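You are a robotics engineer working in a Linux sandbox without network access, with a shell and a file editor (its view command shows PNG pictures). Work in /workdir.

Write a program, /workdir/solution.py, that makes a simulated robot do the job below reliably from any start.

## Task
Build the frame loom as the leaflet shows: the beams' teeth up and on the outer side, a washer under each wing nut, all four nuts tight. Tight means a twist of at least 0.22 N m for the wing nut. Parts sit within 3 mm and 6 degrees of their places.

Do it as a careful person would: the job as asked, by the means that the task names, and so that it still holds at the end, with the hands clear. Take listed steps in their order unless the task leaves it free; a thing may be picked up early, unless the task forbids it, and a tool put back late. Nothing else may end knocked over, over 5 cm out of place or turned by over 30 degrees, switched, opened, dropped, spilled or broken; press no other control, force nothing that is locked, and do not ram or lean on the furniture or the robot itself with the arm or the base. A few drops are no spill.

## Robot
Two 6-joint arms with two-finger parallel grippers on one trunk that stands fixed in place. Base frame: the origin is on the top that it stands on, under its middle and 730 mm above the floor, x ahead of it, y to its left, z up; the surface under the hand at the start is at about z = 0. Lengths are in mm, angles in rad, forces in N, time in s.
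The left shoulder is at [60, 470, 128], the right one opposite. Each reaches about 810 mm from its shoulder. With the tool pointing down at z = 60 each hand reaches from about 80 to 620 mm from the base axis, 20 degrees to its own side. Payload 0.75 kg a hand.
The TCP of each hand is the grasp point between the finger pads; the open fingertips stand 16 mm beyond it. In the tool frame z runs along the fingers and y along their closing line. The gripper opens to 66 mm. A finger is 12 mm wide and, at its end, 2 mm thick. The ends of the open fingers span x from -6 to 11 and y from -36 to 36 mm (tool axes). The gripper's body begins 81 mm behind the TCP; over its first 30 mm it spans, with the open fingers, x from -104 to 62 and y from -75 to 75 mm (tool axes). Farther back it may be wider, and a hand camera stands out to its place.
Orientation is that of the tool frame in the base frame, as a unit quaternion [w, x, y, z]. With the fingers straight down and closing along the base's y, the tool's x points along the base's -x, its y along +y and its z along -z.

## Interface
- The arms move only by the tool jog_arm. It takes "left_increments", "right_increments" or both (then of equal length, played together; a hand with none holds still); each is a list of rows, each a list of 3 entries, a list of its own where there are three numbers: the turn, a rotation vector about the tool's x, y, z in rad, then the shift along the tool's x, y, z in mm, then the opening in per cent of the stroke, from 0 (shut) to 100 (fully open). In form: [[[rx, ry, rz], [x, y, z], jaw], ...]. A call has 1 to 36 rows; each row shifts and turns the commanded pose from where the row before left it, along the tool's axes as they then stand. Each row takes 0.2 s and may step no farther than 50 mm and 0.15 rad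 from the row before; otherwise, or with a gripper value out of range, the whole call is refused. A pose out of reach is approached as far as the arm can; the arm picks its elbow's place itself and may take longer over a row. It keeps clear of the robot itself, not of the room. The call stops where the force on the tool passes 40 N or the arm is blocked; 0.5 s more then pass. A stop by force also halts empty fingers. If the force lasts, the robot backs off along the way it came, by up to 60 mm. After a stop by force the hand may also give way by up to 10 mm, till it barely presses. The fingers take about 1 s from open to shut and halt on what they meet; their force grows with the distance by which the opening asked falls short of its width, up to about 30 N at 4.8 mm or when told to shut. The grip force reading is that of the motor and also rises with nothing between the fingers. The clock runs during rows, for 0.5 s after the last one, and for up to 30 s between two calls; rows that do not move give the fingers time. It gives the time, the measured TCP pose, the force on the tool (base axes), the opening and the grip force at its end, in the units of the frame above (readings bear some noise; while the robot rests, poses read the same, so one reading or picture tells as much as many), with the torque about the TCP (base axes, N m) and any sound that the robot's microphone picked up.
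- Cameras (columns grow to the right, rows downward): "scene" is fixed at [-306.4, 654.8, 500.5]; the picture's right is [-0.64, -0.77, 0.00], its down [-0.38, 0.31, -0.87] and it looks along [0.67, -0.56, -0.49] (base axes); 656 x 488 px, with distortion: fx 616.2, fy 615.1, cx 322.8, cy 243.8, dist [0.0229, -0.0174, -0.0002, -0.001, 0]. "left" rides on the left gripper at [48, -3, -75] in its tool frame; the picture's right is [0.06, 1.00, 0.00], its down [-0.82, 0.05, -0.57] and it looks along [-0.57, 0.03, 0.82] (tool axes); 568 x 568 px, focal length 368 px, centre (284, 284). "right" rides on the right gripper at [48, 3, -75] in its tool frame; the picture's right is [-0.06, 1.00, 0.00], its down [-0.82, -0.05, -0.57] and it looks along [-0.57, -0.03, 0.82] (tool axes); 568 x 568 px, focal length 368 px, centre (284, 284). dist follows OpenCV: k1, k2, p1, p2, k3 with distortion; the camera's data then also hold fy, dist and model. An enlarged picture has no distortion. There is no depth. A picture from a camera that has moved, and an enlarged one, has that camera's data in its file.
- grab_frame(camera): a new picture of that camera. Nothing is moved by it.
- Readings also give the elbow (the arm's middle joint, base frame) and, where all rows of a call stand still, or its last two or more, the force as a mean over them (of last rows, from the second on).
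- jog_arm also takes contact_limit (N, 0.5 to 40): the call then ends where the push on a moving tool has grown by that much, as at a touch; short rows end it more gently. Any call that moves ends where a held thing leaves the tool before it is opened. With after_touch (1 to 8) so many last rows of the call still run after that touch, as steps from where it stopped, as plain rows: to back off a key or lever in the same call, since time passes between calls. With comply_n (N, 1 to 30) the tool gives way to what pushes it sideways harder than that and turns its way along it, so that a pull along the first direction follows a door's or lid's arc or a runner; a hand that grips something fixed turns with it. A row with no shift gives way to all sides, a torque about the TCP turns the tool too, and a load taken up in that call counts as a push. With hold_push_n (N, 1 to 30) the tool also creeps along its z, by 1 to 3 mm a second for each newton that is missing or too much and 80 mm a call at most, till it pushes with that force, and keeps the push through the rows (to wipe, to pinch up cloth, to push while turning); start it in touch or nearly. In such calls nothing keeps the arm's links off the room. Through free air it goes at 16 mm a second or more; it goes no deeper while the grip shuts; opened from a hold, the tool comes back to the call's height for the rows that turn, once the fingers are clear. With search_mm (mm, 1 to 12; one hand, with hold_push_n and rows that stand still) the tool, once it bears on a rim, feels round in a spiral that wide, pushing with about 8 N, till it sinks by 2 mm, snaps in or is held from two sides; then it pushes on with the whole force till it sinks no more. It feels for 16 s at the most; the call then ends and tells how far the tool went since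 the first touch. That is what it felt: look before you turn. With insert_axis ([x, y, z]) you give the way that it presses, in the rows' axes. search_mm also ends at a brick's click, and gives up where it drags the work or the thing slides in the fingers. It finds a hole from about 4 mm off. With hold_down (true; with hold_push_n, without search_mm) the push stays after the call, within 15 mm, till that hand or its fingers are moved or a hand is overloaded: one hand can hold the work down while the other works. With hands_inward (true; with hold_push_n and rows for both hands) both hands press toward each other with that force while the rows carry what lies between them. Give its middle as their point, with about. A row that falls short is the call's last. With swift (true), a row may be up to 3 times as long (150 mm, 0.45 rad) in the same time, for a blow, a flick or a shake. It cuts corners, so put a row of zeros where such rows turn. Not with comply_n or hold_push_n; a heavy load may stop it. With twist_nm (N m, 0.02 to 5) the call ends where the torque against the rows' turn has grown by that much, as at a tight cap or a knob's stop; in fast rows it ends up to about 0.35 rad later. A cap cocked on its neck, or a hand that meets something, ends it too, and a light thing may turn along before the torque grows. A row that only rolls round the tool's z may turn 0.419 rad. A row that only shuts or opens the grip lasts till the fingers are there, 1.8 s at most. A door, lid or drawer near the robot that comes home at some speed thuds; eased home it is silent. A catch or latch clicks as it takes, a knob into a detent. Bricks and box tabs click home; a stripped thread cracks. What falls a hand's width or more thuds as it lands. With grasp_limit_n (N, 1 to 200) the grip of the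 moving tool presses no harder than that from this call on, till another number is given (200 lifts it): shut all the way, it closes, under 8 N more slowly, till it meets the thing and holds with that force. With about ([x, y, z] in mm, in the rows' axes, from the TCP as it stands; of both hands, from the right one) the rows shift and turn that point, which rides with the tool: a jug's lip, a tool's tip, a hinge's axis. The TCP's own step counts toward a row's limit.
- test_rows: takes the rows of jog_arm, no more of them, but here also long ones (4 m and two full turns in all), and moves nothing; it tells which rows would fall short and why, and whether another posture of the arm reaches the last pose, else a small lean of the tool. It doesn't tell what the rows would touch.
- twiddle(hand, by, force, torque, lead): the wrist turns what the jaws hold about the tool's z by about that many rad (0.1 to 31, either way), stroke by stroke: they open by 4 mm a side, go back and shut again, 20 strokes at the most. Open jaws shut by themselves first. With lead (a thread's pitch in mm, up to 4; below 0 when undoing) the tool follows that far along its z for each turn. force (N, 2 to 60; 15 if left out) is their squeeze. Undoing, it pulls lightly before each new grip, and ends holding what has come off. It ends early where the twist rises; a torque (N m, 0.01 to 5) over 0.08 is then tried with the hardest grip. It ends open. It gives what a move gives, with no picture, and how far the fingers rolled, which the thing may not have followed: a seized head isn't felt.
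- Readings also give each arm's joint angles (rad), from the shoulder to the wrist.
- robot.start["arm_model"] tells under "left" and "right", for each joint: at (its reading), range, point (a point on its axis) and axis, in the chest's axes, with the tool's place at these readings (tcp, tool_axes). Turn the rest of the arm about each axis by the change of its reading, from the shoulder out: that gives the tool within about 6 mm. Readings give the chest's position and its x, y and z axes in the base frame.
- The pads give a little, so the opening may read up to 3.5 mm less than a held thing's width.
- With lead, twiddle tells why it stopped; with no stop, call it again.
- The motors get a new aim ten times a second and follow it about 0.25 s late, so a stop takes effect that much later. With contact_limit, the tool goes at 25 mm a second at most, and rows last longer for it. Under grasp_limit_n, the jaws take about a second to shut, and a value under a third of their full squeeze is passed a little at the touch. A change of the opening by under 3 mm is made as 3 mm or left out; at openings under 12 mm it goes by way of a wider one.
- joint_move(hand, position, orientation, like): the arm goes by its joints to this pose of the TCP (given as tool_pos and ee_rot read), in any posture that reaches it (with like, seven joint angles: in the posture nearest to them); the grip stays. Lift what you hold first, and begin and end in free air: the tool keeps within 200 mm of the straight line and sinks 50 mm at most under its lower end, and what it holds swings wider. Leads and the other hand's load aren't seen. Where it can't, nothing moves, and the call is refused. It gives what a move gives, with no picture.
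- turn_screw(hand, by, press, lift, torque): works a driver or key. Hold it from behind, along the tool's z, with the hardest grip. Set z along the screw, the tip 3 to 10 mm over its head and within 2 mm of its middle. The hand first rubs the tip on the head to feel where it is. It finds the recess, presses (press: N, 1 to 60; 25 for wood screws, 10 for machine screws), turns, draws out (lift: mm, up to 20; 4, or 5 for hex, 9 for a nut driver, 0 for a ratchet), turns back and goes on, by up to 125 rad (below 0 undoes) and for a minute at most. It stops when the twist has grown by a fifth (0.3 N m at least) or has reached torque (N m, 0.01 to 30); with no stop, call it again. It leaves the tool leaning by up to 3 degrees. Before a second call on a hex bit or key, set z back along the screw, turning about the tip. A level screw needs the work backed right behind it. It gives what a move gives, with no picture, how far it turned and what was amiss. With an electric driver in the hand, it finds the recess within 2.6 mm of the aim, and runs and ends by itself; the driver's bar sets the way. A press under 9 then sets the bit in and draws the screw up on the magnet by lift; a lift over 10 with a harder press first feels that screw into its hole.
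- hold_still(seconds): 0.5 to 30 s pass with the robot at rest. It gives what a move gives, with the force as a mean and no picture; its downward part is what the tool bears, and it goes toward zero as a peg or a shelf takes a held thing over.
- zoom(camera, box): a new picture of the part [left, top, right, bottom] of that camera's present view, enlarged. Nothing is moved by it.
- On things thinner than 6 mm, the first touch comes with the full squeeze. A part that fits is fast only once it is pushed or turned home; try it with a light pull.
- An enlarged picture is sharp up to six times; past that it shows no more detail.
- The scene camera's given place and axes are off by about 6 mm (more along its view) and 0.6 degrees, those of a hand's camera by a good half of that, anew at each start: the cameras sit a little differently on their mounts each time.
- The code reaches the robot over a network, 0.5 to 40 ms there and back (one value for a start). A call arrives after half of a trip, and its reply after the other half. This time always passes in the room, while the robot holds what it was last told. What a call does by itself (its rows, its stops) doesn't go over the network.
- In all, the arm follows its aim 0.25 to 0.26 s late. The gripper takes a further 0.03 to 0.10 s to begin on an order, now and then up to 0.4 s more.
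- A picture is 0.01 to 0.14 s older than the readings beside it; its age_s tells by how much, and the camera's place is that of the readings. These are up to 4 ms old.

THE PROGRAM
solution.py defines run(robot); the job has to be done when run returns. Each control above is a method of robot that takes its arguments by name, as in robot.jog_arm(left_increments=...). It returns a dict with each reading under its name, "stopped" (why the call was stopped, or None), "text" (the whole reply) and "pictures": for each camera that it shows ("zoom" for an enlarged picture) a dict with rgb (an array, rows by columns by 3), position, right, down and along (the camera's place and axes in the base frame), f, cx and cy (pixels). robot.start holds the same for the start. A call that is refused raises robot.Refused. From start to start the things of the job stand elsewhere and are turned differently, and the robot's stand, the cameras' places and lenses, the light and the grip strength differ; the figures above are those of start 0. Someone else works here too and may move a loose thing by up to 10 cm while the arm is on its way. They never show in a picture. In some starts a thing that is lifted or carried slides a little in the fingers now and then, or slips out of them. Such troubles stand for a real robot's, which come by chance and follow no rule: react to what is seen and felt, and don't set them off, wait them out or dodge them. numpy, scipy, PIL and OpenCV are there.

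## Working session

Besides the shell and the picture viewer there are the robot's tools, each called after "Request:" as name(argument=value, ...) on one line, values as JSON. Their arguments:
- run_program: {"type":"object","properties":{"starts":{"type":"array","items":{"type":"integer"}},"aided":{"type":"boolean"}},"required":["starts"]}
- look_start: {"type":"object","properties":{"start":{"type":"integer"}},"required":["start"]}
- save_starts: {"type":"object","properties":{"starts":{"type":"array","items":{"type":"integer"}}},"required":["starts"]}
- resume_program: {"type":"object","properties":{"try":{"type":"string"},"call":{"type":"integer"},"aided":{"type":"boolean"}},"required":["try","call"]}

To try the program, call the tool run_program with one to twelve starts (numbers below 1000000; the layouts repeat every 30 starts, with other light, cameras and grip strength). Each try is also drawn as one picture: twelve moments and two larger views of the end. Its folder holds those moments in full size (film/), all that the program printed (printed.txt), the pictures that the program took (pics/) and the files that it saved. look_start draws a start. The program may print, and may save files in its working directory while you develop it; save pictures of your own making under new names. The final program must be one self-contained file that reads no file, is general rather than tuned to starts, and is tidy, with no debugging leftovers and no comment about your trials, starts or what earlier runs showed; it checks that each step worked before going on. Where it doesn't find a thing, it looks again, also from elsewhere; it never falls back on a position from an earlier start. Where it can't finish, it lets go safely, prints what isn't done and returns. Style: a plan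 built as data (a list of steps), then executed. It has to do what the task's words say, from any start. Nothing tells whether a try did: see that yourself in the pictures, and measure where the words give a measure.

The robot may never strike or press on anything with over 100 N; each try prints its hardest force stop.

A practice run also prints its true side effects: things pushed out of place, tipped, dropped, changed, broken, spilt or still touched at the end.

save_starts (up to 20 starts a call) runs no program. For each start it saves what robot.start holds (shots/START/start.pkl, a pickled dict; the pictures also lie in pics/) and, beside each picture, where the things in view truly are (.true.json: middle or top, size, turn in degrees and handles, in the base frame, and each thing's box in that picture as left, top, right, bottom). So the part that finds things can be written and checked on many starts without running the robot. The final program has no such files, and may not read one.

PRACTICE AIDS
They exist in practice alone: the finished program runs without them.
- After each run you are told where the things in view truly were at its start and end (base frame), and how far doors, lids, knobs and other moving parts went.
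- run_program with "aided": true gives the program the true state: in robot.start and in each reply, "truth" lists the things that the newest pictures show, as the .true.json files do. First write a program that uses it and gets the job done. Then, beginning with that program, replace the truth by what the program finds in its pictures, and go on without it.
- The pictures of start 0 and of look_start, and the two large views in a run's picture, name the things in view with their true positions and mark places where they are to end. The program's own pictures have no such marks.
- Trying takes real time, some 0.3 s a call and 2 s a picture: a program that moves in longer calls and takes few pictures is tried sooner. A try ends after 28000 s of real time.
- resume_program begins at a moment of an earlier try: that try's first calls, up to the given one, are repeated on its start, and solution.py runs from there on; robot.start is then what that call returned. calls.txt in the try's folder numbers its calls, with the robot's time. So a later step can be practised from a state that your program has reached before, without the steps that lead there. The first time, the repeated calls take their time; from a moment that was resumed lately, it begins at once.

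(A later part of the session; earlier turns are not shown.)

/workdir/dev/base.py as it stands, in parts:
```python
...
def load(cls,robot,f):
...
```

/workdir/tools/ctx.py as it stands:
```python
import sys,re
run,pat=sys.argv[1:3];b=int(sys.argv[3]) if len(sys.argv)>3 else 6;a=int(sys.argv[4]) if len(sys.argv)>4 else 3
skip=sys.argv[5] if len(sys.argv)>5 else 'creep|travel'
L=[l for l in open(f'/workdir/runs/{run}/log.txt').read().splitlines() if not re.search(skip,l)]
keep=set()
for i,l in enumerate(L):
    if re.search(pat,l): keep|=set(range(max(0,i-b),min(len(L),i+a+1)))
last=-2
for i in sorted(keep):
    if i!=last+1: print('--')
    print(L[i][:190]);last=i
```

Request:
run_program(starts=[40,41,42,43,44,45,46,47,48,49,50,51], aided=true)

```text
start 40: the program ran to its end; ended at 747 s after 546 calls; force stops 0; side effects: none; picture: runs/034_start40/film.png
truly, at the start (base frame, mm): loom frame middle [396.0, 110.0, 23.0], turned -88.0 degrees; warp beam middle [423.0, 305.0, 12.0], turned -87.0 degrees; warp beam middle [458.0, 381.0, 12.0], turned -95.0 degrees; washer middle [344.0, -106.0, 17.0], turned 95.0 degrees; washer middle [388.0, -102.0, 17.0], turned 95.0 degrees; washer middle [432.0, -99.0, 17.0], turned 95.0 degrees; washer middle [476.0, -95.0, 17.0], turned 95.0 degrees; heddle block middle [116.0, 139.0, 20.0], turned -4.0 degrees; heddle block middle [214.0, -39.0, 20.0], turned 30.0 degrees; heddle bar middle [333.0, 474.0, 12.0], turned -69.0 degrees; lease stick middle [193.0, 159.0, 5.0], turned -169.0 degrees; wing nut middle [256.0, 88.0, 7.0], turned -111.0 degrees; wing nut middle [243.0, -136.0, 7.0], turned -45.0 degrees; wing nut middle [436.0, -282.0, 7.0], turned -87.0 degrees; wing nut middle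 [269.0, -247.0, 7.0], turned -105.0 degrees; parts board middle [413.0, -132.0, 8.0], turned -85.0 degrees
truly, at the end (base frame, mm): loom frame middle [370.0, 255.0, 23.0], turned -88.0 degrees; warp beam middle [366.0, 386.0, 32.0], turned 92.0 degrees; warp beam middle [373.0, 126.0, 32.0], turned -88.0 degrees; washer middle [344.0, -106.0, 17.0], turned 95.0 degrees; washer middle [388.0, -102.0, 17.0], turned 95.0 degrees; washer middle [432.0, -99.0, 17.0], turned 95.0 degrees; washer middle [476.0, -95.0, 17.0], turned 95.0 degrees; heddle block middle [116.0, 139.0, 20.0], turned -4.0 degrees; heddle block middle [213.0, -38.0, 20.0], turned 31.0 degrees; heddle bar middle [333.0, 474.0, 12.0], turned -69.0 degrees; lease stick middle [193.0, 161.0, 5.0], turned -169.0 degrees; wing nut middle [282.0, 383.0, 52.0], turned -179.0 degrees; wing nut middle [452.0, 388.0, 52.0], turned 122.0 degrees; wing nut middle [436.0, -282.0, 7.0], turned -87.0 degrees; wing nut middle [289.0, 123.0, 52.0], turned 61.0 degrees; kit box left lid wing middle [260.0, -546.0, 2.0], turned to 0.0 degrees (shut 90.0, open 0.0)
truly, parts that move: kit box right lid wing turns from 90 (shut) to 0 (open) degrees: 0 at the start, 0 to 0 on the way, 0 at the end; kit box left lid wing turns from 90 (shut) to 0 (open) degrees: 0 at the start, 0 to 0 on the way, 0 at the end; kit box lid flap turns from 90 (shut) to 0 (open) degrees: 0 at the start, 0 to 0 on the way, 0 at the end
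mode ['wing nut']
second warp beam: stopped in row 1 (left hand): the held thing left the tool; the commanded pose is now the measured one
wing nut 1: chaos
wing nut 2: chaos
wing nut 2: the wing nut does not lie as it seemed to
wing nut 2: chaos
wing nut 2: chaos

start 41: the program ran to its end; ended at 480 s after 399 calls; force stops 0; side effects: none; picture: runs/034_start41/film.png
truly, at the start (base frame, mm): loom frame middle [383.0, 100.0, 23.0], turned -87.0 degrees; warp beam middle [310.0, 315.0, 12.0], turned -84.0 degrees; warp beam middle [379.0, 392.0, 12.0], turned -90.0 degrees; washer middle [347.0, -132.0, 17.0], turned 88.0 degrees; washer middle [391.0, -134.0, 17.0], turned 88.0 degrees; washer middle [435.0, -135.0, 17.0], turned 88.0 degrees; washer middle [479.0, -137.0, 17.0], turned 88.0 degrees; heddle block middle [161.0, -113.0, 20.0], turned -170.0 degrees; heddle block middle [659.0, -179.0, 20.0], turned 110.0 degrees; heddle bar middle [431.0, 453.0, 12.0], turned 91.0 degrees; lease stick middle [138.0, 84.0, 5.0], turned 159.0 degrees; wing nut middle [491.0, -176.0, 15.0], turned 44.0 degrees; wing nut middle [292.0, -180.0, 7.0], turned -119.0 degrees; wing nut middle [495.0, -286.0, 7.0], turned 154.0 degrees; wing nut middle [377.0, -77.0, 7.0], turned -13.0 degrees; parts board middle [412.0, -166.0, 8.0], turned -92.0 degrees
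truly, at the end (base frame, mm): loom frame middle [323.0, 187.0, 23.0], turned -99.0 degrees; warp beam middle [343.0, 316.0, 32.0], turned 81.0 degrees; warp beam middle [304.0, 59.0, 32.0], turned -99.0 degrees; washer middle [347.0, -132.0, 17.0], turned 88.0 degrees; washer middle [391.0, -134.0, 17.0], turned 88.0 degrees; washer middle [435.0, -135.0, 17.0], turned 88.0 degrees; washer middle [479.0, -137.0, 17.0], turned 88.0 degrees; heddle block middle [161.0, -113.0, 20.0], turned -170.0 degrees; heddle bar middle [431.0, 453.0, 12.0], turned 91.0 degrees; lease stick middle [327.0, 284.0, 25.0], turned 81.0 degrees; wing nut middle [491.0, -176.0, 15.0], turned 44.0 degrees; wing nut middle [292.0, -180.0, 7.0], turned -119.0 degrees; wing nut middle [495.0, -286.0, 7.0], turned 154.0 degrees; wing nut middle [377.0, -77.0, 7.0], turned -13.0 degrees; kit box left lid wing middle [259.0, -546.0, 2.0], turned to 0.0 degrees (shut 90.0, open 0.0); kit box lid flap middle [370.0, -458.0, 2.0], turned to 0.0 degrees (shut 90.0, open 0.0)
truly, parts that move: kit box left lid wing turns from 90 (shut) to 0 (open) degrees: 0 at the start, 0 to 0 on the way, 0 at the end; kit box lid flap turns from 90 (shut) to 0 (open) degrees: 0 at the start, 0 to 0 on the way, 0 at the end
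mode ['lease stick', 'heddle block', 'heddle bar']
second warp beam: the warp beam is not where it was
lease stick: chaos
lease stick: the lease stick is not where it was
lease stick: the lease stick is not where it was
lease stick: the lease stick is not where it was
lease stick: the lease stick is not where it was
lease stick: the lease stick is not where it was
lease stick: the lease stick is not where it was
lease stick: the lease stick is not where it was
lease stick: the lease stick is not where it was
lease stick: the lease stick is not where it was
lease stick: the lease stick is not where it was
lease stick: the lease stick is not where it was
FAILED lease stick

start 42: the program ran to its end; ended at 696 s after 523 calls; force stops 12, the hardest at 105 N; side effects: none; picture: runs/034_start42/film.png
truly, at the start (base frame, mm): loom frame middle [374.0, 100.0, 23.0], turned -94.0 degrees; warp beam middle [401.0, 311.0, 12.0], turned -92.0 degrees; warp beam middle [370.0, 376.0, 12.0], turned -92.0 degrees; washer middle [358.0, -116.0, 17.0], turned 92.0 degrees; washer middle [402.0, -114.0, 17.0], turned 92.0 degrees; washer middle [446.0, -113.0, 17.0], turned 92.0 degrees; washer middle [490.0, -112.0, 17.0], turned 92.0 degrees; heddle block middle [153.0, -4.0, 20.0], turned 31.0 degrees; heddle block middle [235.0, -208.0, 20.0], turned 98.0 degrees; heddle bar middle [304.0, 441.0, 12.0], turned -84.0 degrees; lease stick middle [192.0, 217.0, 5.0], turned 8.0 degrees; wing nut middle [175.0, -91.0, 7.0], turned -167.0 degrees; wing nut middle [357.0, -257.0, 7.0], turned 99.0 degrees; wing nut middle [523.0, -161.0, 7.0], turned -174.0 degrees; wing nut middle [186.0, -159.0, 7.0], turned 156.0 degrees; parts board middle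 [425.0, -146.0, 8.0], turned -88.0 degrees
truly, at the end (base frame, mm): loom frame middle [335.0, 197.0, 23.0], turned -95.0 degrees; warp beam middle [346.0, 327.0, 32.0], turned 86.0 degrees; warp beam middle [325.0, 68.0, 32.0], turned -95.0 degrees; washer middle [261.0, 333.0, 37.0], turned 27.0 degrees; washer middle [262.0, -33.0, 1.0], turned -20.0 degrees; washer middle [431.0, 320.0, 37.0], turned -146.0 degrees; washer middle [239.0, 75.0, 37.0], turned 109.0 degrees; heddle block middle [153.0, -4.0, 20.0], turned 31.0 degrees; heddle block middle [235.0, -208.0, 20.0], turned 98.0 degrees; heddle bar middle [304.0, 441.0, 12.0], turned -84.0 degrees; lease stick middle [192.0, 217.0, 5.0], turned 8.0 degrees; wing nut middle [175.0, -91.0, 7.0], turned -167.0 degrees; wing nut middle [357.0, -257.0, 7.0], turned 99.0 degrees; wing nut middle [523.0, -161.0, 7.0], turned -174.0 degrees; wing nut middle [186.0, -159.0, 7.0], turned 156.0 degrees; kit box left lid wing middle [259.0, -546.0, 2.0], turned to 0.0 degrees (shut 90.0, open 0.0)
truly, parts that move: kit box lid flap turns from 90 (shut) to 0 (open) degrees: 0 at the start, 0 to 0 on the way, 0 at the end; kit box left lid wing turns from 90 (shut) to 0 (open) degrees: 0 at the start, 0 to 0 on the way, 0 at the end; kit box right lid wing turns from 90 (shut) to 0 (open) degrees: 0 at the start, 0 to 0 on the way, 0 at the end
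mode ['washer']
washer 1: chaos
washer 1: chaos
washer 2: chaos
washer 3: chaos
washer 3: the washer is not where it was
washer 4: stopped in row 4 (left hand): the force on the tool passed its limit at 45 N (the readings are from after the stop); the commanded pose is now the measured one
washer 4: stopped in row 5 (left hand): the force on the tool passed its limit at 48 N (the readings are from after the stop); the commanded pose is now the measured one
washer 4: stopped in row 5 (left hand): the force on the tool passed its limit at 60 N (the readings are from after the stop); the commanded pose is now the measured one
washer 4: stopped in row 5 (left hand): the force on the tool passed its limit at 55 N (the readings are from after the stop); the commanded pose is now the measured one
washer 4: stopped in row 4 (left hand): the force on the tool passed its limit at 52 N (the readings are from after the stop); the commanded pose is now the measured one
washer 4: stopped in row 4 (left hand): the force on the tool passed its limit at 55 N (the readings are from after the stop); the commanded pose is now the measured one
washer 4: stopped in row 5 (left hand): the force on the tool passed its limit at 60 N (the readings are from after the stop); the commanded pose is now the measured one
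washer 4: stopped in row 5 (left hand): the force on the tool passed its limit at 56 N (the readings are from after the stop); the commanded pose is now the measured one
washer 4: stopped in row 4 (left hand): the force on the tool passed its limit at 105 N (the readings are from after the stop); the commanded pose is now the measured one
washer 4: stopped in row 5 (left hand): the force on the tool passed its limit at 59 N (the readings are from after the stop); the commanded pose is now the measured one
washer 4: stopped in row 5 (left hand): the force on the tool passed its limit at 50 N (the readings are from after the stop); the commanded pose is now the measured one
washer 4: stopped in row 4 (left hand): the force on the tool passed its limit at 40 N (the readings are from after the stop); the commanded pose is now the measured one
FAILED washer 4

start 43: the program ran to its end; ended at 1026 s after 702 calls; force stops 0; side effects: none; picture: runs/034_start43/film.png
truly, at the start (base frame, mm): loom frame middle [363.0, 79.0, 23.0], turned -88.0 degrees; warp beam middle [330.0, 305.0, 12.0], turned 80.0 degrees; warp beam middle [390.0, 371.0, 12.0], turned -90.0 degrees; washer middle [344.0, -128.0, 17.0], turned 90.0 degrees; washer middle [388.0, -128.0, 17.0], turned 90.0 degrees; washer middle [432.0, -128.0, 17.0], turned 90.0 degrees; washer middle [476.0, -128.0, 17.0], turned 90.0 degrees; heddle block middle [257.0, -172.0, 20.0], turned -163.0 degrees; heddle block middle [328.0, -315.0, 20.0], turned -93.0 degrees; heddle bar middle [384.0, 431.0, 12.0], turned -94.0 degrees; lease stick middle [186.0, 86.0, 5.0], turned -19.0 degrees; wing nut middle [160.0, -10.0, 16.0], turned -92.0 degrees; wing nut middle [289.0, -238.0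, 7.0], turned -35.0 degrees; wing nut middle [199.0, -59.0, 7.0], turned 22.0 degrees; wing nut middle [536.0, -183.0, 7.0], turned -18.0 degrees; parts board middle [410.0, -160.0, 8.0], turned -90.0 degrees
truly, at the end (base frame, mm): 
truly, parts that move: kit box lid flap turns from 90 (shut) to 0 (open) degrees: 0 at the start, 0 to 0 on the way, 0 at the end; kit box left lid wing turns from 90 (shut) to 0 (open) degrees: 0 at the start, 0 to 0 on the way, 0 at the end
mode ['wing nut']
wing nut 2: chaos
wing nut 2: chaos
wing nut 3: stopped in row 2 (right hand): the held thing left the tool; the commanded pose is now the measured one
wing nut 3: chaos
wing nut 3: the wing nut does not lie as it seemed to
wing nut 3: chaos
wing nut 3: the wing nut does not lie as it seemed to
wing nut 3: the fingers missed the wing nut
wing nut 3: the wing nut does not lie as it seemed to
wing nut 3: the wing nut is not where it was
wing nut 3: the wing nut is not where it was
wing nut 3: the wing nut is not where it was
wing nut 3: the wing nut does not lie as it seemed to
wing nut 3: the way leads out of reach
FAILED wing nut 3

start 44: the program ran to its end; ended at 980 s after 942 calls; force stops 1, the hardest at 45 N; side effects: none; picture: runs/034_start44/film.png
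truly, at the start (base frame, mm): loom frame middle [396.0, 214.0, 23.0], turned -88.0 degrees; warp beam middle [402.0, 407.0, 12.0], turned -93.0 degrees; warp beam middle [257.0, 570.0, 12.0], turned 90.0 degrees; washer middle [352.0, -18.0, 17.0], turned 81.0 degrees; washer middle [395.0, -25.0, 17.0], turned 81.0 degrees; washer middle [439.0, -31.0, 17.0], turned 81.0 degrees; washer middle [482.0, -38.0, 17.0], turned 81.0 degrees; heddle block middle [133.0, 0.0, 20.0], turned 62.0 degrees; heddle block middle [264.0, 155.0, 20.0], turned 88.0 degrees; heddle bar middle [336.0, 482.0, 12.0], turned -79.0 degrees; lease stick middle [132.0, 282.0, 5.0], turned -47.0 degrees; wing nut middle [248.0, -140.0, 7.0], turned 28.0 degrees; wing nut middle [473.0, -93.0, 15.0], turned -129.0 degrees; wing nut middle [486.0, -180.0, 7.0], turned 27.0 degrees; wing nut middle [226.0, 28.0, 7.0], turned -169.0 degrees; parts board middle [412.0, -60.0, 8.0], turned -99.0 degrees
truly, at the end (base frame, mm): loom frame middle [402.0, 217.0, 23.0], turned -90.0 degrees; warp beam middle [438.0, 356.0, 30.0], turned 0.0 degrees; warp beam middle [401.0, 348.0, 53.0], turned 90.0 degrees; washer middle [352.0, -18.0, 17.0], turned 81.0 degrees; washer middle [395.0, -25.0, 17.0], turned 81.0 degrees; washer middle [439.0, -31.0, 17.0], turned 81.0 degrees; washer middle [482.0, -38.0, 17.0], turned 81.0 degrees; heddle block middle [133.0, 0.0, 20.0], turned 62.0 degrees; heddle block middle [264.0, 155.0, 20.0], turned 88.0 degrees; heddle bar middle [336.0, 482.0, 12.0], turned -79.0 degrees; lease stick middle [132.0, 282.0, 5.0], turned -47.0 degrees; wing nut middle [248.0, -140.0, 7.0], turned 28.0 degrees; wing nut middle [473.0, -93.0, 15.0], turned -129.0 degrees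; wing nut middle [486.0, -180.0, 7.0], turned 27.0 degrees; wing nut middle [226.0, 28.0, 7.0], turned -169.0 degrees; kit box left lid wing middle [259.0, -446.0, 2.0], turned to 0.0 degrees (shut 90.0, open 0.0)
truly, parts that move: kit box left lid wing turns from 90 (shut) to 0 (open) degrees: 0 at the start, 0 to 0 on the way, 0 at the end; kit box lid flap turns from 90 (shut) to 0 (open) degrees: 0 at the start, 0 to 0 on the way, 0 at the end
mode ['lease stick', 'heddle block', 'heddle bar']
first warp beam: the warp beam does not sit in its place
first warp beam: the warp beam does not go on
first warp beam: the warp beam does not go on
first warp beam: the warp beam does not go on
first warp beam: stopped in row 11 (left hand): the force on the tool passed its limit at 45 N (the readings are from after the stop); the commanded pose is now the measured one

start 45: the program ran to its end; ended at 1304 s after 919 calls; force stops 0; side effects: none; picture: runs/034_start45/film.png
truly, at the start (base frame, mm): loom frame middle [293.0, 152.0, 23.0], turned -84.0 degrees; warp beam middle [337.0, 359.0, 12.0], turned 86.0 degrees; warp beam middle [428.0, 421.0, 12.0], turned -86.0 degrees; washer middle [299.0, -84.0, 17.0], turned 98.0 degrees; washer middle [343.0, -78.0, 17.0], turned 98.0 degrees; washer middle [387.0, -72.0, 17.0], turned 98.0 degrees; washer middle [430.0, -66.0, 17.0], turned 98.0 degrees; heddle block middle [402.0, -230.0, 20.0], turned -152.0 degrees; heddle block middle [131.0, -214.0, 20.0], turned -164.0 degrees; heddle bar middle [406.0, 507.0, 12.0], turned -106.0 degrees; lease stick middle [65.0, 169.0, 5.0], turned 4.0 degrees; wing nut middle [278.0, -152.0, 7.0], turned -110.0 degrees; wing nut middle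 [463.0, -128.0, 9.0], turned -86.0 degrees; wing nut middle [153.0, -147.0, 7.0], turned 83.0 degrees; wing nut middle [401.0, -115.0, 15.0], turned 108.0 degrees; parts board middle [369.0, -107.0, 8.0], turned -82.0 degrees
truly, at the end (base frame, mm): loom frame middle [285.0, 155.0, 23.0], turned -77.0 degrees; warp beam middle [256.0, 282.0, 32.0], turned 103.0 degrees; warp beam middle [315.0, 29.0, 32.0], turned -77.0 degrees; washer middle [232.0, 9.0, 37.0], turned 20.0 degrees; washer middle [338.0, 301.0, 37.0], turned -130.0 degrees; washer middle [357.0, -77.0, 24.0], turned -173.0 degrees; washer middle [172.0, 263.0, 37.0], turned -115.0 degrees; heddle block middle [402.0, -230.0, 20.0], turned -152.0 degrees; heddle block middle [210.0, -53.0, 20.0], turned 165.0 degrees; heddle bar middle [406.0, 507.0, 12.0], turned -106.0 degrees; lease stick middle [65.0, 169.0, 5.0], turned 4.0 degrees; wing nut middle [278.0, -152.0, 7.0], turned -110.0 degrees; wing nut middle [462.0, -128.0, 9.0], turned -87.0 degrees; wing nut middle [153.0, -147.0, 7.0], turned 83.0 degrees; wing nut middle [400.0, -113.0, 15.0], turned 108.0 degrees; kit box left lid wing middle [209.0, -496.0, 2.0], turned to 0.0 degrees (shut 90.0, open 0.0)
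truly, parts that move: kit box lid turns from 90 (shut) to 0 (open) degrees: 0 at the start, 0 to 0 on the way, 0 at the end; kit box lid flap turns from 90 (shut) to 0 (open) degrees: 0 at the start, 0 to 0 on the way, 0 at the end; kit box left lid wing turns from 90 (shut) to 0 (open) degrees: 0 at the start, 0 to 0 on the way, 0 at the end
mode ['washer']
washer 1: stopped in row 1 (right hand): the held thing left the tool; the commanded pose is now the measured one
washer 1: chaos
washer 1: chaos
washer 1: chaos
washer 1: chaos
washer 1: the washer is not where it was
washer 2: the washer is not where it was
washer 2: the fingers missed the washer
washer 2: there is no room to take the washer
washer 3: the washer is not where it was
washer 4: the washer is not where it was
washer 4: the washer is not where it was
washer 4: the washer is not where it was
washer 4: the washer is not where it was
washer 4: the washer is not where it was
washer 4: the washer is not where it was
washer 4: the washer is not where it was
washer 4: the washer is not where it was
washer 4: the washer is not where it was
washer 4: the washer is not where it was
washer 4: the washer is not where it was
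washer 4: the washer is not where it was
FAILED washer 4

start 46: the program ran to its end; ended at 854 s after 589 calls; force stops 0; side effects: none; picture: runs/034_start46/film.png
truly, at the start (base frame, mm): loom frame middle [348.0, 164.0, 23.0], turned -81.0 degrees; warp beam middle [339.0, 369.0, 12.0], turned -89.0 degrees; warp beam middle [377.0, 435.0, 12.0], turned -83.0 degrees; washer middle [314.0, -107.0, 17.0], turned 82.0 degrees; washer middle [358.0, -113.0, 17.0], turned 82.0 degrees; washer middle [402.0, -119.0, 17.0], turned 82.0 degrees; washer middle [445.0, -124.0, 17.0], turned 82.0 degrees; heddle block middle [239.0, -37.0, 20.0], turned -13.0 degrees; heddle block middle [87.0, 57.0, 20.0], turned -19.0 degrees; heddle bar middle [385.0, 542.0, 12.0], turned 111.0 degrees; lease stick middle [135.0, 278.0, 5.0], turned -139.0 degrees; wing nut middle [211.0, -155.0, 7.0], turned 19.0 degrees; wing nut middle [129.0, -120.0, 7.0], turned -27.0 degrees; wing nut middle [315.0, -68.0, 9.0], turned -2.0 degrees; wing nut middle [94.0, -86.0, 7.0], turned 173.0 degrees; parts board middle [376.0, -147.0, 8.0], turned -98.0 degrees
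truly, at the end (base frame, mm): loom frame middle [326.0, 203.0, 23.0], turned -92.0 degrees; warp beam middle [331.0, 334.0, 32.0], turned 88.0 degrees; warp beam middle [323.0, 74.0, 32.0], turned -92.0 degrees; washer middle [314.0, -107.0, 17.0], turned 82.0 degrees; washer middle [358.0, -113.0, 17.0], turned 82.0 degrees; washer middle [402.0, -119.0, 17.0], turned 82.0 degrees; washer middle [445.0, -124.0, 17.0], turned 82.0 degrees; heddle block middle [239.0, -37.0, 20.0], turned -13.0 degrees; heddle block middle [87.0, 57.0, 20.0], turned -19.0 degrees; heddle bar middle [385.0, 542.0, 12.0], turned 111.0 degrees; lease stick middle [135.0, 278.0, 5.0], turned -139.0 degrees; wing nut middle [237.0, 76.0, 52.0], turned -121.0 degrees; wing nut middle [415.0, 331.0, 52.0], turned -90.0 degrees; wing nut middle [315.0, -68.0, 9.0], turned -2.0 degrees; wing nut middle [245.0, 336.0, 52.0], turned -2.0 degrees; kit box left lid wing middle [209.0, -496.0, 2.0], turned to 0.0 degrees (shut 90.0, open 0.0)
truly, parts that move: kit box lid turns from 90 (shut) to 0 (open) degrees: 0 at the start, 0 to 0 on the way, 0 at the end; kit box left lid wing turns from 90 (shut) to 0 (open) degrees: 0 at the start, 0 to 0 on the way, 0 at the end; kit box lid flap turns from 90 (shut) to 0 (open) degrees: 0 at the start, 0 to 0 on the way, 0 at the end
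mode ['wing nut']
wing nut 2: chaos
wing nut 2: stopped in row 2 (right hand): the held thing left the tool; the commanded pose is now the measured one
wing nut 2: the wing nut does not lie as it seemed to
wing nut 2: chaos
wing nut 2: chaos
wing nut 2: chaos
wing nut 2: there is no room to take the wing nut

start 47: the program ran to its end; ended at 926 s after 727 calls; force stops 0; side effects: none; picture: runs/034_start47/film.png
truly, at the start (base frame, mm): loom frame middle [393.0, 123.0, 23.0], turned -92.0 degrees; warp beam middle [390.0, 309.0, 12.0], turned -90.0 degrees; warp beam middle [395.0, 361.0, 12.0], turned -88.0 degrees; washer middle [272.0, -139.0, 17.0], turned 115.0 degrees; washer middle [312.0, -121.0, 17.0], turned 115.0 degrees; washer middle [352.0, -102.0, 17.0], turned 115.0 degrees; washer middle [392.0, -84.0, 17.0], turned 115.0 degrees; heddle block middle [176.0, -38.0, 20.0], turned -152.0 degrees; heddle block middle [218.0, 97.0, 20.0], turned 60.0 degrees; heddle bar middle [353.0, 460.0, 12.0], turned 69.0 degrees; lease stick middle [196.0, 296.0, 5.0], turned -138.0 degrees; wing nut middle [152.0, 48.0, 7.0], turned 118.0 degrees; wing nut middle [543.0, -195.0, 7.0], turned 107.0 degrees; wing nut middle [184.0, -236.0, 7.0], turned 168.0 degrees; wing nut middle [429.0, -272.0, 7.0], turned 30.0 degrees; parts board middle [345.0, -141.0, 8.0], turned -65.0 degrees
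truly, at the end (base frame, mm): loom frame middle [326.0, 191.0, 23.0], turned -92.0 degrees; warp beam middle [322.0, 61.0, 32.0], turned -92.0 degrees; warp beam middle [330.0, 321.0, 32.0], turned 89.0 degrees; washer middle [272.0, -139.0, 17.0], turned 115.0 degrees; washer middle [312.0, -121.0, 17.0], turned 115.0 degrees; washer middle [352.0, -102.0, 17.0], turned 115.0 degrees; washer middle [392.0, -84.0, 17.0], turned 115.0 degrees; heddle block middle [240.0, 169.0, 40.0], turned -92.0 degrees; heddle block middle [410.0, 164.0, 40.0], turned -92.0 degrees; heddle bar middle [324.0, 167.0, 52.0], turned -8.0 degrees; lease stick middle [328.0, 251.0, 25.0], turned 88.0 degrees; wing nut middle [152.0, 48.0, 7.0], turned 118.0 degrees; wing nut middle [543.0, -195.0, 7.0], turned 107.0 degrees; wing nut middle [184.0, -236.0, 7.0], turned 168.0 degrees; wing nut middle [429.0, -272.0, 7.0], turned 30.0 degrees; kit box left lid wing middle [259.0, -546.0, 2.0], turned to 0.0 degrees (shut 90.0, open 0.0)
truly, parts that move: kit box left lid wing turns from 90 (shut) to 0 (open) degrees: 0 at the start, 0 to 0 on the way, 0 at the end; kit box lid flap turns from 90 (shut) to 0 (open) degrees: 0 at the start, 0 to 0 on the way, 0 at the end
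mode ['lease stick', 'heddle block', 'heddle bar']
first warp beam: stopped in row 22 (left hand): the held thing left the tool; the commanded pose is now the measured one
first warp beam: stopped in row 2 (left hand): the held thing left the tool; the commanded pose is now the measured one
frame within reach: the warp beam is not where it was
frame within reach: stopped in row 5 (left hand): the held thing left the tool; the commanded pose is now the measured one
second warp beam: the fingers missed the warp beam
second warp beam: the warp beam is not where it was
heddle block 1: chaos
heddle block 1: chaos
heddle bar: chaos
heddle bar: the heddle bar is not where it was
heddle bar: the heddle bar is not where it was

start 48: the program crashed; ended at 5 s after 2 calls; force stops 0; side effects: none; picture: runs/034_start48/film.png
truly, at the start (base frame, mm): loom frame middle [397.0, 94.0, 23.0], turned -98.0 degrees; warp beam middle [343.0, 337.0, 12.0], turned -97.0 degrees; warp beam middle [490.0, 397.0, 12.0], turned 179.0 degrees; washer middle [277.0, -125.0, 17.0], turned 84.0 degrees; washer middle [321.0, -130.0, 17.0], turned 84.0 degrees; washer middle [365.0, -135.0, 17.0], turned 84.0 degrees; washer middle [409.0, -139.0, 17.0], turned 84.0 degrees; heddle block middle [163.0, -26.0, 20.0], turned -22.0 degrees; heddle block middle [228.0, 25.0, 20.0], turned -176.0 degrees; heddle bar middle [313.0, 472.0, 12.0], turned 75.0 degrees; lease stick middle [205.0, 189.0, 5.0], turned -4.0 degrees; wing nut middle [571.0, -198.0, 7.0], turned -62.0 degrees; wing nut middle [197.0, 93.0, 16.0], turned -140.0 degrees; wing nut middle [447.0, -288.0, 7.0], turned -35.0 degrees; wing nut middle [529.0, -274.0, 7.0], turned -30.0 degrees;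 parts board middle [339.0, -164.0, 8.0], turned -96.0 degrees
truly, at the end (base frame, mm): loom frame middle [397.0, 94.0, 23.0], turned -98.0 degrees; warp beam middle [343.0, 337.0, 12.0], turned -97.0 degrees; warp beam middle [490.0, 397.0, 12.0], turned 179.0 degrees; washer middle [277.0, -125.0, 17.0], turned 84.0 degrees; washer middle [321.0, -130.0, 17.0], turned 84.0 degrees; washer middle [365.0, -135.0, 17.0], turned 84.0 degrees; washer middle [409.0, -139.0, 17.0], turned 84.0 degrees; heddle block middle [163.0, -26.0, 20.0], turned -22.0 degrees; heddle block middle [228.0, 25.0, 20.0], turned -176.0 degrees; heddle bar middle [313.0, 472.0, 12.0], turned 75.0 degrees; lease stick middle [205.0, 189.0, 5.0], turned -4.0 degrees; wing nut middle [571.0, -198.0, 7.0], turned -62.0 degrees; wing nut middle [197.0, 93.0, 16.0], turned -140.0 degrees; wing nut middle [447.0, -288.0, 7.0], turned -35.0 degrees; wing nut middle [529.0, -274.0, 7.0], turned -30.0 degrees; parts board middle [339.0, -164.0, 8.0], turned -96.0 degrees
mode ['washer']
survey: stopped in row 14 (right hand): the arm was blocked; the commanded pose is now the measured one
survey: the frame is not to be found
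survey: the frame is not to be found
survey: the frame is not to be found
survey: the frame is not to be found
survey: the frame is not to be found
survey: the frame is not to be found
survey: the frame is not to be found
survey: the frame is not to be found
survey: the frame is not to be found
survey: the frame is not to be found
survey: the frame is not to be found
Traceback (most recent call last):
  File "solution.py", line 28, in run
    for i,st in enumerate(plan(job)):
                          ~~~~^^^^^
  File "/workdir/src/80_plan.py", line 10, in plan
    near, every = np.sign(job.frame.T[1, 0]), range(0, 360, 30)
                          ^^^^^^^^^
  File "/workdir/src/70_loom.py", line 23, in frame
    return self.all(FRAME)[0]
           ~~~~~~~~~~~~~~~^^^
IndexError: list index out of range

start 49: the program ran to its end; ended at 764 s after 565 calls; force stops 0; side effects: none; picture: runs/034_start49/film.png
truly, at the start (base frame, mm): loom frame middle [394.0, 126.0, 23.0], turned -89.0 degrees; warp beam middle [390.0, 309.0, 12.0], turned -90.0 degrees; warp beam middle [198.0, 203.0, 12.0], turned 3.0 degrees; washer middle [318.0, -129.0, 17.0], turned 100.0 degrees; washer middle [362.0, -121.0, 17.0], turned 100.0 degrees; washer middle [405.0, -113.0, 17.0], turned 100.0 degrees; washer middle [448.0, -105.0, 17.0], turned 100.0 degrees; heddle block middle [504.0, -290.0, 20.0], turned -10.0 degrees; heddle block middle [235.0, -140.0, 20.0], turned 45.0 degrees; heddle bar middle [500.0, 469.0, 12.0], turned 66.0 degrees; lease stick middle [265.0, 400.0, 5.0], turned 75.0 degrees; wing nut middle [226.0, -254.0, 7.0], turned -36.0 degrees; wing nut middle [352.0, -238.0, 7.0], turned 173.0 degrees; wing nut middle [333.0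, -84.0, 9.0], turned -107.0 degrees; wing nut middle [196.0, -52.0, 7.0], turned 31.0 degrees; parts board middle [389.0, -149.0, 8.0], turned -80.0 degrees
truly, at the end (base frame, mm): loom frame middle [354.0, 222.0, 23.0], turned -89.0 degrees; warp beam middle [352.0, 353.0, 32.0], turned 91.0 degrees; warp beam middle [355.0, 92.0, 32.0], turned -89.0 degrees; washer middle [318.0, -129.0, 17.0], turned 100.0 degrees; washer middle [362.0, -121.0, 17.0], turned 100.0 degrees; washer middle [405.0, -113.0, 17.0], turned 100.0 degrees; washer middle [448.0, -105.0, 17.0], turned 100.0 degrees; heddle block middle [504.0, -290.0, 20.0], turned -10.0 degrees; heddle block middle [235.0, -140.0, 20.0], turned 45.0 degrees; heddle bar middle [500.0, 469.0, 12.0], turned 66.0 degrees; lease stick middle [282.0, 434.0, 5.0], turned 104.0 degrees; wing nut middle [437.0, 353.0, 52.0], turned 105.0 degrees; wing nut middle [352.0, -238.0, 7.0], turned 173.0 degrees; wing nut middle [270.0, 91.0, 52.0], turned -120.0 degrees; wing nut middle [267.0, 351.0, 52.0], turned 2.0 degrees; kit box left lid wing middle [259.0, -546.0, 2.0], turned to 0.0 degrees (shut 90.0, open 0.0)
truly, parts that move: kit box lid flap turns from 90 (shut) to 0 (open) degrees: 0 at the start, 0 to 0 on the way, 0 at the end; kit box left lid wing turns from 90 (shut) to 0 (open) degrees: 0 at the start, 0 to 0 on the way, 0 at the end
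mode ['wing nut']
wing nut 1: a place is out of reach
wing nut 1: the fingers missed the wing nut
wing nut 1: the wing nut does not lie as it seemed to
wing nut 1: chaos
wing nut 1: chaos
wing nut 3: the wing nut does not lie as it seemed to

start 50: the program ran to its end; ended at 632 s after 504 calls; force stops 0; side effects: none; picture: runs/034_start50/film.png
truly, at the start (base frame, mm): loom frame middle [416.0, 133.0, 23.0], turned -92.0 degrees; warp beam middle [345.0, 480.0, 12.0], turned 83.0 degrees; warp beam middle [372.0, 367.0, 12.0], turned -88.0 degrees; washer middle [335.0, -72.0, 17.0], turned 81.0 degrees; washer middle [378.0, -80.0, 17.0], turned 81.0 degrees; washer middle [421.0, -87.0, 17.0], turned 81.0 degrees; washer middle [465.0, -94.0, 17.0], turned 81.0 degrees; heddle block middle [110.0, 54.0, 20.0], turned 142.0 degrees; heddle block middle [259.0, 10.0, 20.0], turned -146.0 degrees; heddle bar middle [412.0, 421.0, 12.0], turned -92.0 degrees; lease stick middle [157.0, 272.0, 5.0], turned 99.0 degrees; wing nut middle [192.0, -233.0, 7.0], turned -50.0 degrees; wing nut middle [237.0, -108.0, 7.0], turned 24.0 degrees; wing nut middle [197.0, -142.0, 7.0], turned -98.0 degrees; wing nut middle [438.0, -176.0, 15.0], turned -45.0 degrees; parts board middle [394.0, -115.0, 8.0], turned -99.0 degrees
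truly, at the end (base frame, mm): loom frame middle [374.0, 238.0, 23.0], turned -93.0 degrees; warp beam middle [366.0, 109.0, 32.0], turned -93.0 degrees; warp beam middle [382.0, 368.0, 32.0], turned 87.0 degrees; washer middle [335.0, -72.0, 17.0], turned 81.0 degrees; washer middle [378.0, -80.0, 17.0], turned 81.0 degrees; washer middle [421.0, -87.0, 17.0], turned 81.0 degrees; washer middle [465.0, -94.0, 17.0], turned 81.0 degrees; heddle block middle [457.0, 209.0, 40.0], turned -93.0 degrees; heddle block middle [287.0, 219.0, 40.0], turned 87.0 degrees; heddle bar middle [372.0, 214.0, 52.0], turned -135.0 degrees; lease stick middle [378.0, 298.0, 25.0], turned -93.0 degrees; wing nut middle [192.0, -233.0, 7.0], turned -50.0 degrees; wing nut middle [237.0, -108.0, 7.0], turned 24.0 degrees; wing nut middle [197.0, -142.0, 7.0], turned -98.0 degrees; wing nut middle [438.0, -176.0, 15.0], turned -45.0 degrees; kit box left lid wing middle [260.0, -546.0, 2.0], turned to 0.0 degrees (shut 90.0, open 0.0)
truly, parts that move: kit box right lid wing turns from 90 (shut) to 0 (open) degrees: 0 at the start, 0 to 0 on the way, 0 at the end; kit box lid flap turns from 90 (shut) to 0 (open) degrees: 0 at the start, 0 to 0 on the way, 0 at the end; kit box left lid wing turns from 90 (shut) to 0 (open) degrees: 0 at the start, 0 to 0 on the way, 0 at the end
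mode ['lease stick', 'heddle block', 'heddle bar']
second warp beam: stopped in row 2 (left hand): the held thing left the tool; the commanded pose is now the measured one
second warp beam: stopped in row 1 (left hand): the held thing left the tool; the commanded pose is now the measured one
lease stick: chaos
heddle block 2: chaos
heddle block 2: chaos
heddle bar: chaos

start 51: the program ran to its end; ended at 1688 s after 1116 calls; force stops 0; side effects: none; picture: runs/034_start51/film.png
truly, at the start (base frame, mm): loom frame middle [395.0, 104.0, 23.0], turned -90.0 degrees; warp beam middle [332.0, 307.0, 12.0], turned -86.0 degrees; warp beam middle [526.0, 363.0, 12.0], turned -91.0 degrees; washer middle [320.0, -108.0, 17.0], turned 78.0 degrees; washer middle [363.0, -117.0, 17.0], turned 78.0 degrees; washer middle [406.0, -126.0, 17.0], turned 78.0 degrees; washer middle [449.0, -135.0, 17.0], turned 78.0 degrees; heddle block middle [377.0, -284.0, 20.0], turned 7.0 degrees; heddle block middle [126.0, -145.0, 20.0], turned -90.0 degrees; heddle bar middle [389.0, 424.0, 12.0], turned -81.0 degrees; lease stick middle [162.0, 56.0, 5.0], turned -61.0 degrees; wing nut middle [254.0, -108.0, 7.0], turned -99.0 degrees; wing nut middle [209.0, -83.0, 7.0], turned 150.0 degrees; wing nut middle [507.0, -268.0, 7.0], turned -115.0 degrees; wing nut middle [552.0, -154.0, 7.0], turned -115.0 degrees; parts board middle [378.0, -153.0, 8.0], turned -102.0 degrees
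truly, at the end (base frame, mm): loom frame middle [317.0, 181.0, 23.0], turned -103.0 degrees; warp beam middle [345.0, 308.0, 32.0], turned 78.0 degrees; warp beam middle [288.0, 54.0, 32.0], turned -103.0 degrees; washer middle [287.0, -43.0, 7.0], turned 1.0 degrees; washer middle [262.0, 326.0, 37.0], turned -162.0 degrees; washer middle [429.0, 289.0, 37.0], turned -127.0 degrees; washer middle [206.0, 72.0, 37.0], turned -111.0 degrees; heddle block middle [377.0, -284.0, 20.0], turned 7.0 degrees; heddle block middle [266.0, -17.0, 20.0], turned -30.0 degrees; heddle bar middle [389.0, 424.0, 12.0], turned -81.0 degrees; lease stick middle [134.0, 55.0, 5.0], turned 0.0 degrees; wing nut middle [254.0, -108.0, 7.0], turned -99.0 degrees; wing nut middle [209.0, -83.0, 7.0], turned 150.0 degrees; wing nut middle [507.0, -268.0, 7.0], turned -115.0 degrees; wing nut middle [552.0, -154.0, 7.0], turned -115.0 degrees; kit box left lid wing middle [260.0, -546.0, 2.0], turned to 0.0 degrees (shut 90.0, open 0.0)
truly, parts that move: kit box left lid wing turns from 90 (shut) to 0 (open) degrees: 0 at the start, 0 to 0 on the way, 0 at the end; kit box lid flap turns from 90 (shut) to 0 (open) degrees: 0 at the start, 0 to 0 on the way, 0 at the end
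mode ['washer']
washer 1: chaos
washer 1: the washer is not where it was
washer 2: chaos
washer 2: stopped in row 12 (left hand): the held thing left the tool; the commanded pose is now the measured one
washer 2: stopped in row 1 (left hand): the held thing left the tool; the commanded pose is now the measured one
washer 2: chaos
washer 2: the washer is not where it was
washer 3: the washer is not where it was
washer 3: the washer is not where it was
washer 3: the washer is not where it was
washer 3: the washer is not where it was
washer 3: chaos
washer 4: the washer is not where it was
washer 4: the washer is not where it was
washer 4: the washer is not where it was
washer 4: the washer is not where it was
washer 4: the washer is not where it was
washer 4: the washer is not where it was
washer 4: the washer is not where it was
washer 4: the washer is not where it was
washer 4: the washer is not where it was
washer 4: the washer is not where it was
washer 4: the washer is not where it was
washer 4: the washer is not where it was
FAILED washer 4
```

```bash
cd /workdir; cat runs/034_start48/calls.txt; python3 - <<'EOF'
import json
for s in ('left','right'):
    import glob
    f=sorted(glob.glob('/workdir/runs/034_start48/pics/000*%s.json'%s))
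    if f: print(json.load(open(f[0]))['position'])
EOF
python3 tools/ctx.py 034_start42 "force on the tool" 3 1 "creep" | head -30; grep -v "creep" runs/034_start44/log.txt | cut -c1-170 | head -50
```

```text
1 1.6 s jog_arm
2 5.4 s jog_arm
[320.7, 307.5, 336.1]
[305.2, -16.0, 272.2]
--
474 t596 STEP washer 4
474 t596 MOVE washer left [745.84 382.67 0.82] -> (270.0 -6.0 0.0|0.0 -0.0 -30.0)
474 t596 travel left (740.8 382.7 60.2|-0.0 144.0 -0.0) room 8.33 8
478 t605 TROUBLE washer 4 stopped in row 4 (left hand): the force on the tool passed its limit at 45 N (the readings are from after the stop); the commanded pose is now the measured one 
478 t605 MOVE washer left [745.84 382.67 0.82] -> (270.0 -6.0 0.0|0.0 -0.0 -30.0)
478 t605 travel left (740.8 382.7 60.2|-0.0 144.0 -0.0) room 8.33 8
482 t614 TROUBLE washer 4 stopped in row 5 (left hand): the force on the tool passed its limit at 48 N (the readings are from after the stop); the commanded pose is now the measured one 
482 t614 MOVE washer left [745.84 382.67 0.82] -> (270.0 -6.0 0.0|0.0 -0.0 -30.0)
482 t614 travel left (740.8 382.7 60.2|-0.0 144.0 -0.0) room 8.33 8
486 t622 TROUBLE washer 4 stopped in row 5 (left hand): the force on the tool passed its limit at 60 N (the readings are from after the stop); the commanded pose is now the measured one 
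486 t622 MOVE washer left [745.84 382.67 0.82] -> (270.0 -6.0 0.0|0.0 -0.0 -30.0)
486 t622 travel left (740.8 382.7 60.2|-0.0 144.0 -0.0) room 8.33 8
490 t630 TROUBLE washer 4 stopped in row 5 (left hand): the force on the tool passed its limit at 55 N (the readings are from after the stop); the commanded pose is now the measured one 
490 t630 MOVE washer left [745.84 382.67 0.82] -> (270.0 -6.0 0.0|0.0 -0.0 -30.0)
490 t630 travel left (740.8 382.7 60.2|-0.0 144.0 -0.0) room 8.33 8
494 t638 TROUBLE washer 4 stopped in row 4 (left hand): the force on the tool passed its limit at 52 N (the readings are from after the stop); the commanded pose is now the measured one 
494 t638 MOVE washer left [745.84 382.67 0.82] -> (270.0 -6.0 0.0|0.0 -0.0 -30.0)
494 t638 travel left (740.8 382.7 60.2|-0.0 144.0 -0.0) room 8.22 8
498 t645 TROUBLE washer 4 stopped in row 4 (left hand): the force on the tool passed its limit at 55 N (the readings are from after the stop); the commanded pose is now the measured one 
498 t645 MOVE washer left [745.84 382.67 0.82] -> (270.0 -6.0 0.0|0.0 -0.0 -30.0)
498 t645 travel left (740.8 382.7 60.2|-0.0 144.0 -0.0) room 8.33 8
501 t652 REBASE [-0.23 1.96 -3.85 0.18 1.93 0.03] 3.18
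502 t653 TROUBLE washer 4 stopped in row 5 (left hand): the force on the tool passed its limit at 60 N (the readings are from after the stop); the commanded pose is now the measured one 
502 t653 MOVE washer left [745.84 382.67 0.82] -> (270.0 -6.0 0.0|0.0 -0.0 -30.0)
502 t653 travel left (740.8 382.7 60.2|-0.0 144.0 -0.0) room 8.33 8
506 t661 TROUBLE washer 4 stopped in row 5 (left hand): the force on the tool passed its limit at 56 N (the readings are from after the stop); the commanded pose is now the measured one 
506 t661 MOVE washer left [745.84 382.67 0.82] -> (270.0 -6.0 0.0|0.0 -0.0 -30.0)
506 t661 travel left (740.8 382.7 60.2|-0.0 144.0 -0.0) room 8.33 8
510 t669 TROUBLE washer 4 stopped in row 4 (left hand): the force on the tool passed its limit at 105 N (the readings are from after the stop); the commanded pose is now the measured one 
90 t142 SAVED 0 cpu 8 rss 200
90 t142 STEP first warp beam
90 t142 travel left (403.9 401.1 64.7|6.3 179.9 0.6) room 14.00 1
93 t149 fit warp beam share 0.78 firm 0.70 379 [0.40 0.53 -0.16 -0.16 0.27 0.15]
98 t155 ALIGN 1.28 0.90
98 t155 grip error (-1.1 0.7 -0.9|0.6 -0.2 -0.0)
99 t156 opening 29.20 30
99 t156 travel left (384.5 354.1 86.3|180.0 2.8 -0.5) room 14.00 2
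103 t162 fit warp beam share 0.91 firm 0.63 320 [-0.18 -0.05 -0.11 -0.01 0.32 0.16]
103 t162 in hand (4.2 0.0 19.4|127.1 -127.5 -0.0)
104 t162 fit frame share 1.00 firm 1.00 83 [4.02 2.13 3.70 -0.09 -0.11 0.13]
109 t167 ALIGN 0.58 -0.31
110 t169 PECK warp beam (0, 0) 3.44 [-0.70 -0.40 8.30]
111 t172 HOME 0 5.77 [-1.50 0.70 16.10]
112 t173 HOME 0 2.09 [0.40 1.70 17.00]
117 t177 fit frame share 0.76 firm 0.48 131 [-8.23 -5.15 -8.83 -0.01 0.37 0.61]
117 t177 fit warp beam share 0.42 firm 0.04 173 [0.05 -0.06 0.14 -0.12 0.05 -1.02]
117 t177 CONFIRM warp beam False (0.0 0.0 0.0|0.0 0.0 0.0) 20.00
117 t177 travel left (314.5 353.6 260.4|-31.4 -157.2 -5.5) room 14.00 1
120 t182 fit frame share 0.87 firm 0.81 272 [4.38 2.97 4.82 0.19 -0.42 -0.68]
120 t182 fit warp beam share 0.11 firm 0.06 29 [0.10 -2.83 0.02 0.07 0.00 0.04]
120 t182 CONFIRM warp beam False (0.0 0.0 0.0|0.0 0.0 0.0) 20.00
120 t182 travel left (353.2 399.9 260.4|-96.5 -131.4 -17.0) room 14.00 1
123 t185 fit frame share 0.83 firm 0.65 433 [-0.12 0.61 0.20 -0.04 0.20 -0.06]
123 t185 fit warp beam share 0.18 firm 0.11 47 [0.02 0.37 -0.02 -0.01 -0.00 0.06]
123 t185 CONFIRM warp beam False (0.0 0.0 0.0|0.0 0.0 0.0) 20.00
123 t185 TROUBLE first warp beam the warp beam does not sit in its place 
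123 t185 travel left (320.1 356.1 260.4|-30.2 -157.4 -5.3) room 14.00 1
126 t188 found warp beam (430.1 347.4 35.8|-71.4 68.0 71.0) 0.66 0.42 True [40.80 8.55 15.78] TRUE off [-34.61 3.14 -0.76] tilt 90
126 t188 travel left (260.4 566.6 64.6|1.3 180.0 0.5) room 14.00 1
129 t195 fit warp beam share 0.91 firm 0.77 388 [1.36 0.46 0.33 -0.08 -0.06 -0.07]
134 t201 ALIGN 1.20 -0.07
134 t201 grip error (1.0 -0.6 0.1|0.4 -0.1 0.0)
135 t202 opening 29.20 30
135 t202 travel left (391.2 354.9 86.5|-2.8 179.8 0.1) room 14.00 1
139 t205 fit warp beam share 0.90 firm 0.70 307 [0.45 0.05 -0.01 0.02 -0.10 0.11]
139 t205 in hand (2.0 0.0 19.4|-127.4 -127.1 0.1)
140 t205 fit frame share 0.80 firm 0.79 95 [0.51 -0.24 0.20 -0.03 -0.05 -0.03]
145 t210 ALIGN 1.20 2.45
150 t216 ALIGN 1.20 2.52
155 t221 ALIGN 0.98 2.60
160 t226 ALIGN 0.68 2.38
161 t229 PECK warp beam (0, 0) -3.91 [-6.00 2.80 22.20]
162 t230 travel left (391.4 354.6 86.6|-2.6 179.9 0.0) room 14.00 1
165 t231 fit warp beam share 0.88 firm 0.68 295 [-0.36 -0.15 0.39 0.02 0.69 -0.02]
165 t231 in hand (2.4 -0.1 19.0|-127.0 -126.8 1.0)
166 t231 fit frame share 0.85 firm 0.84 94 [0.07 0.11 0.11 -0.02 0.01 -0.02]
171 t236 ALIGN 1.63 2.12
176 t242 ALIGN 0.25 1.87
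177 t244 PECK warp beam (0, 0) -4.07 [-4.90 0.80 21.10]
```

```bash
cd /workdir && cat > tools/film.py <<'EOF'
import sys,glob,cv2,numpy as np
ims=[]
size=int(sys.argv[1]);cols=int(sys.argv[2])
for a in sys.argv[3:]:
    run,idx=a.split(':');fs=sorted(glob.glob(f'/workdir/runs/{run}/film/*'))
    for i in idx.split(','):
        im=cv2.imread(fs[int(i)]);im=cv2.resize(im,(size,size*3//4),interpolation=cv2.INTER_AREA);cv2.putText(im,run[-2:]+' '+fs[int(i)].split('/')[-1],(5,15),0,.5,(0,255,255));ims.append(im)
while len(ims)%cols: ims.append(0*ims[0])
cv2.imwrite('/workdir/tmp/a.jpg',np.vstack([np.hstack(ims[i:i+cols]) for i in range(0,len(ims),cols)]))
EOF
ls runs/034_start48/film runs/034_start42/film; python3 tools/film.py 480 3 034_start48:0,6,11 034_start42:9,10,11
```

```text
runs/034_start42/film:
00_0s.png
01_24s.png
02_64s.png
03_91s.png
04_119s.png
05_181s.png
06_227s.png
07_314s.png
08_387s.png
09_478s.png
10_657s.png
11_696s.png

runs/034_start48/film:
00_0s.png
01_0s.png
02_0s.png
03_5s.png
04_5s.png
05_5s.png
06_5s.png
07_5s.png
08_5s.png
09_5s.png
10_5s.png
11_5s.png
```

View /workdir/tmp/a.jpg

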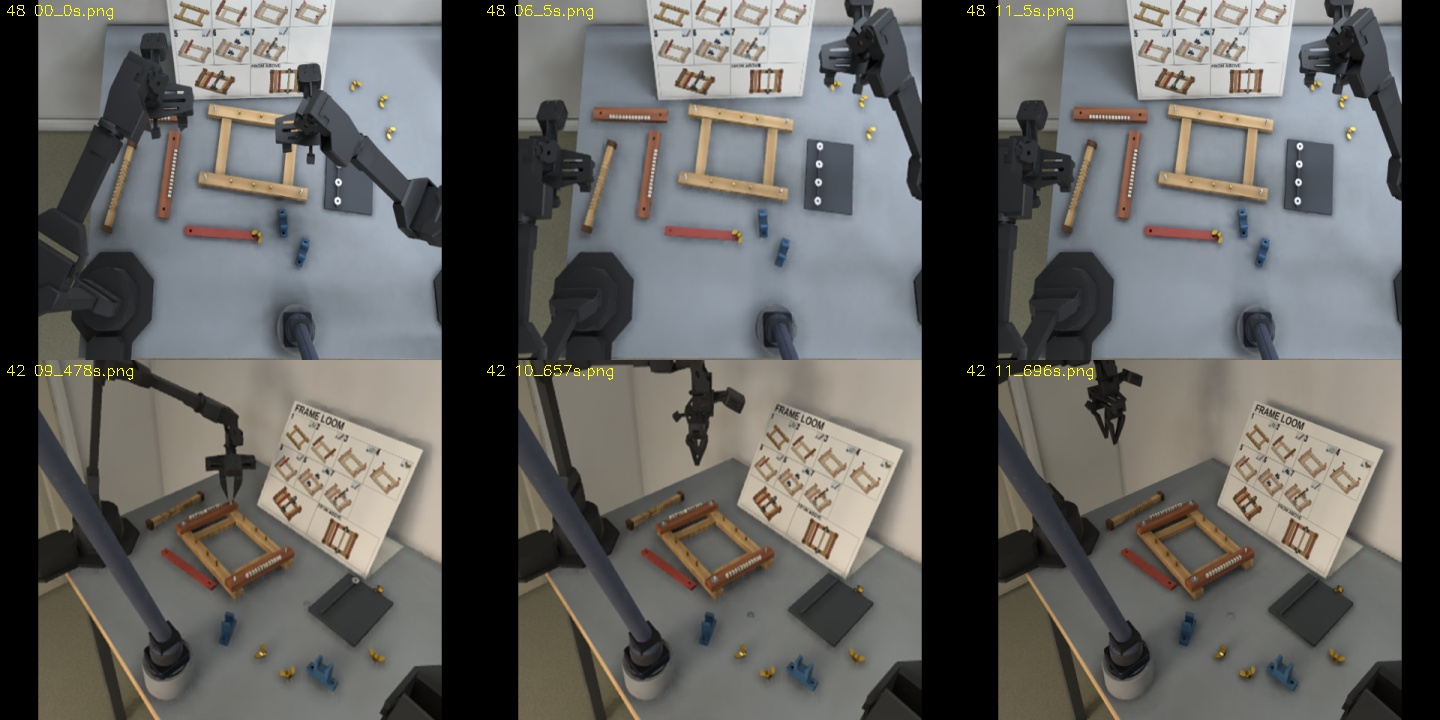

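Request:
save_starts(starts=[48,44])

```text
shots/48: start.pkl, pics/000_scene.true.json, pics/000_right.true.json, pics/000_left.true.json
shots/44: start.pkl, pics/000_scene.true.json, pics/000_right.true.json, pics/000_left.true.json
```

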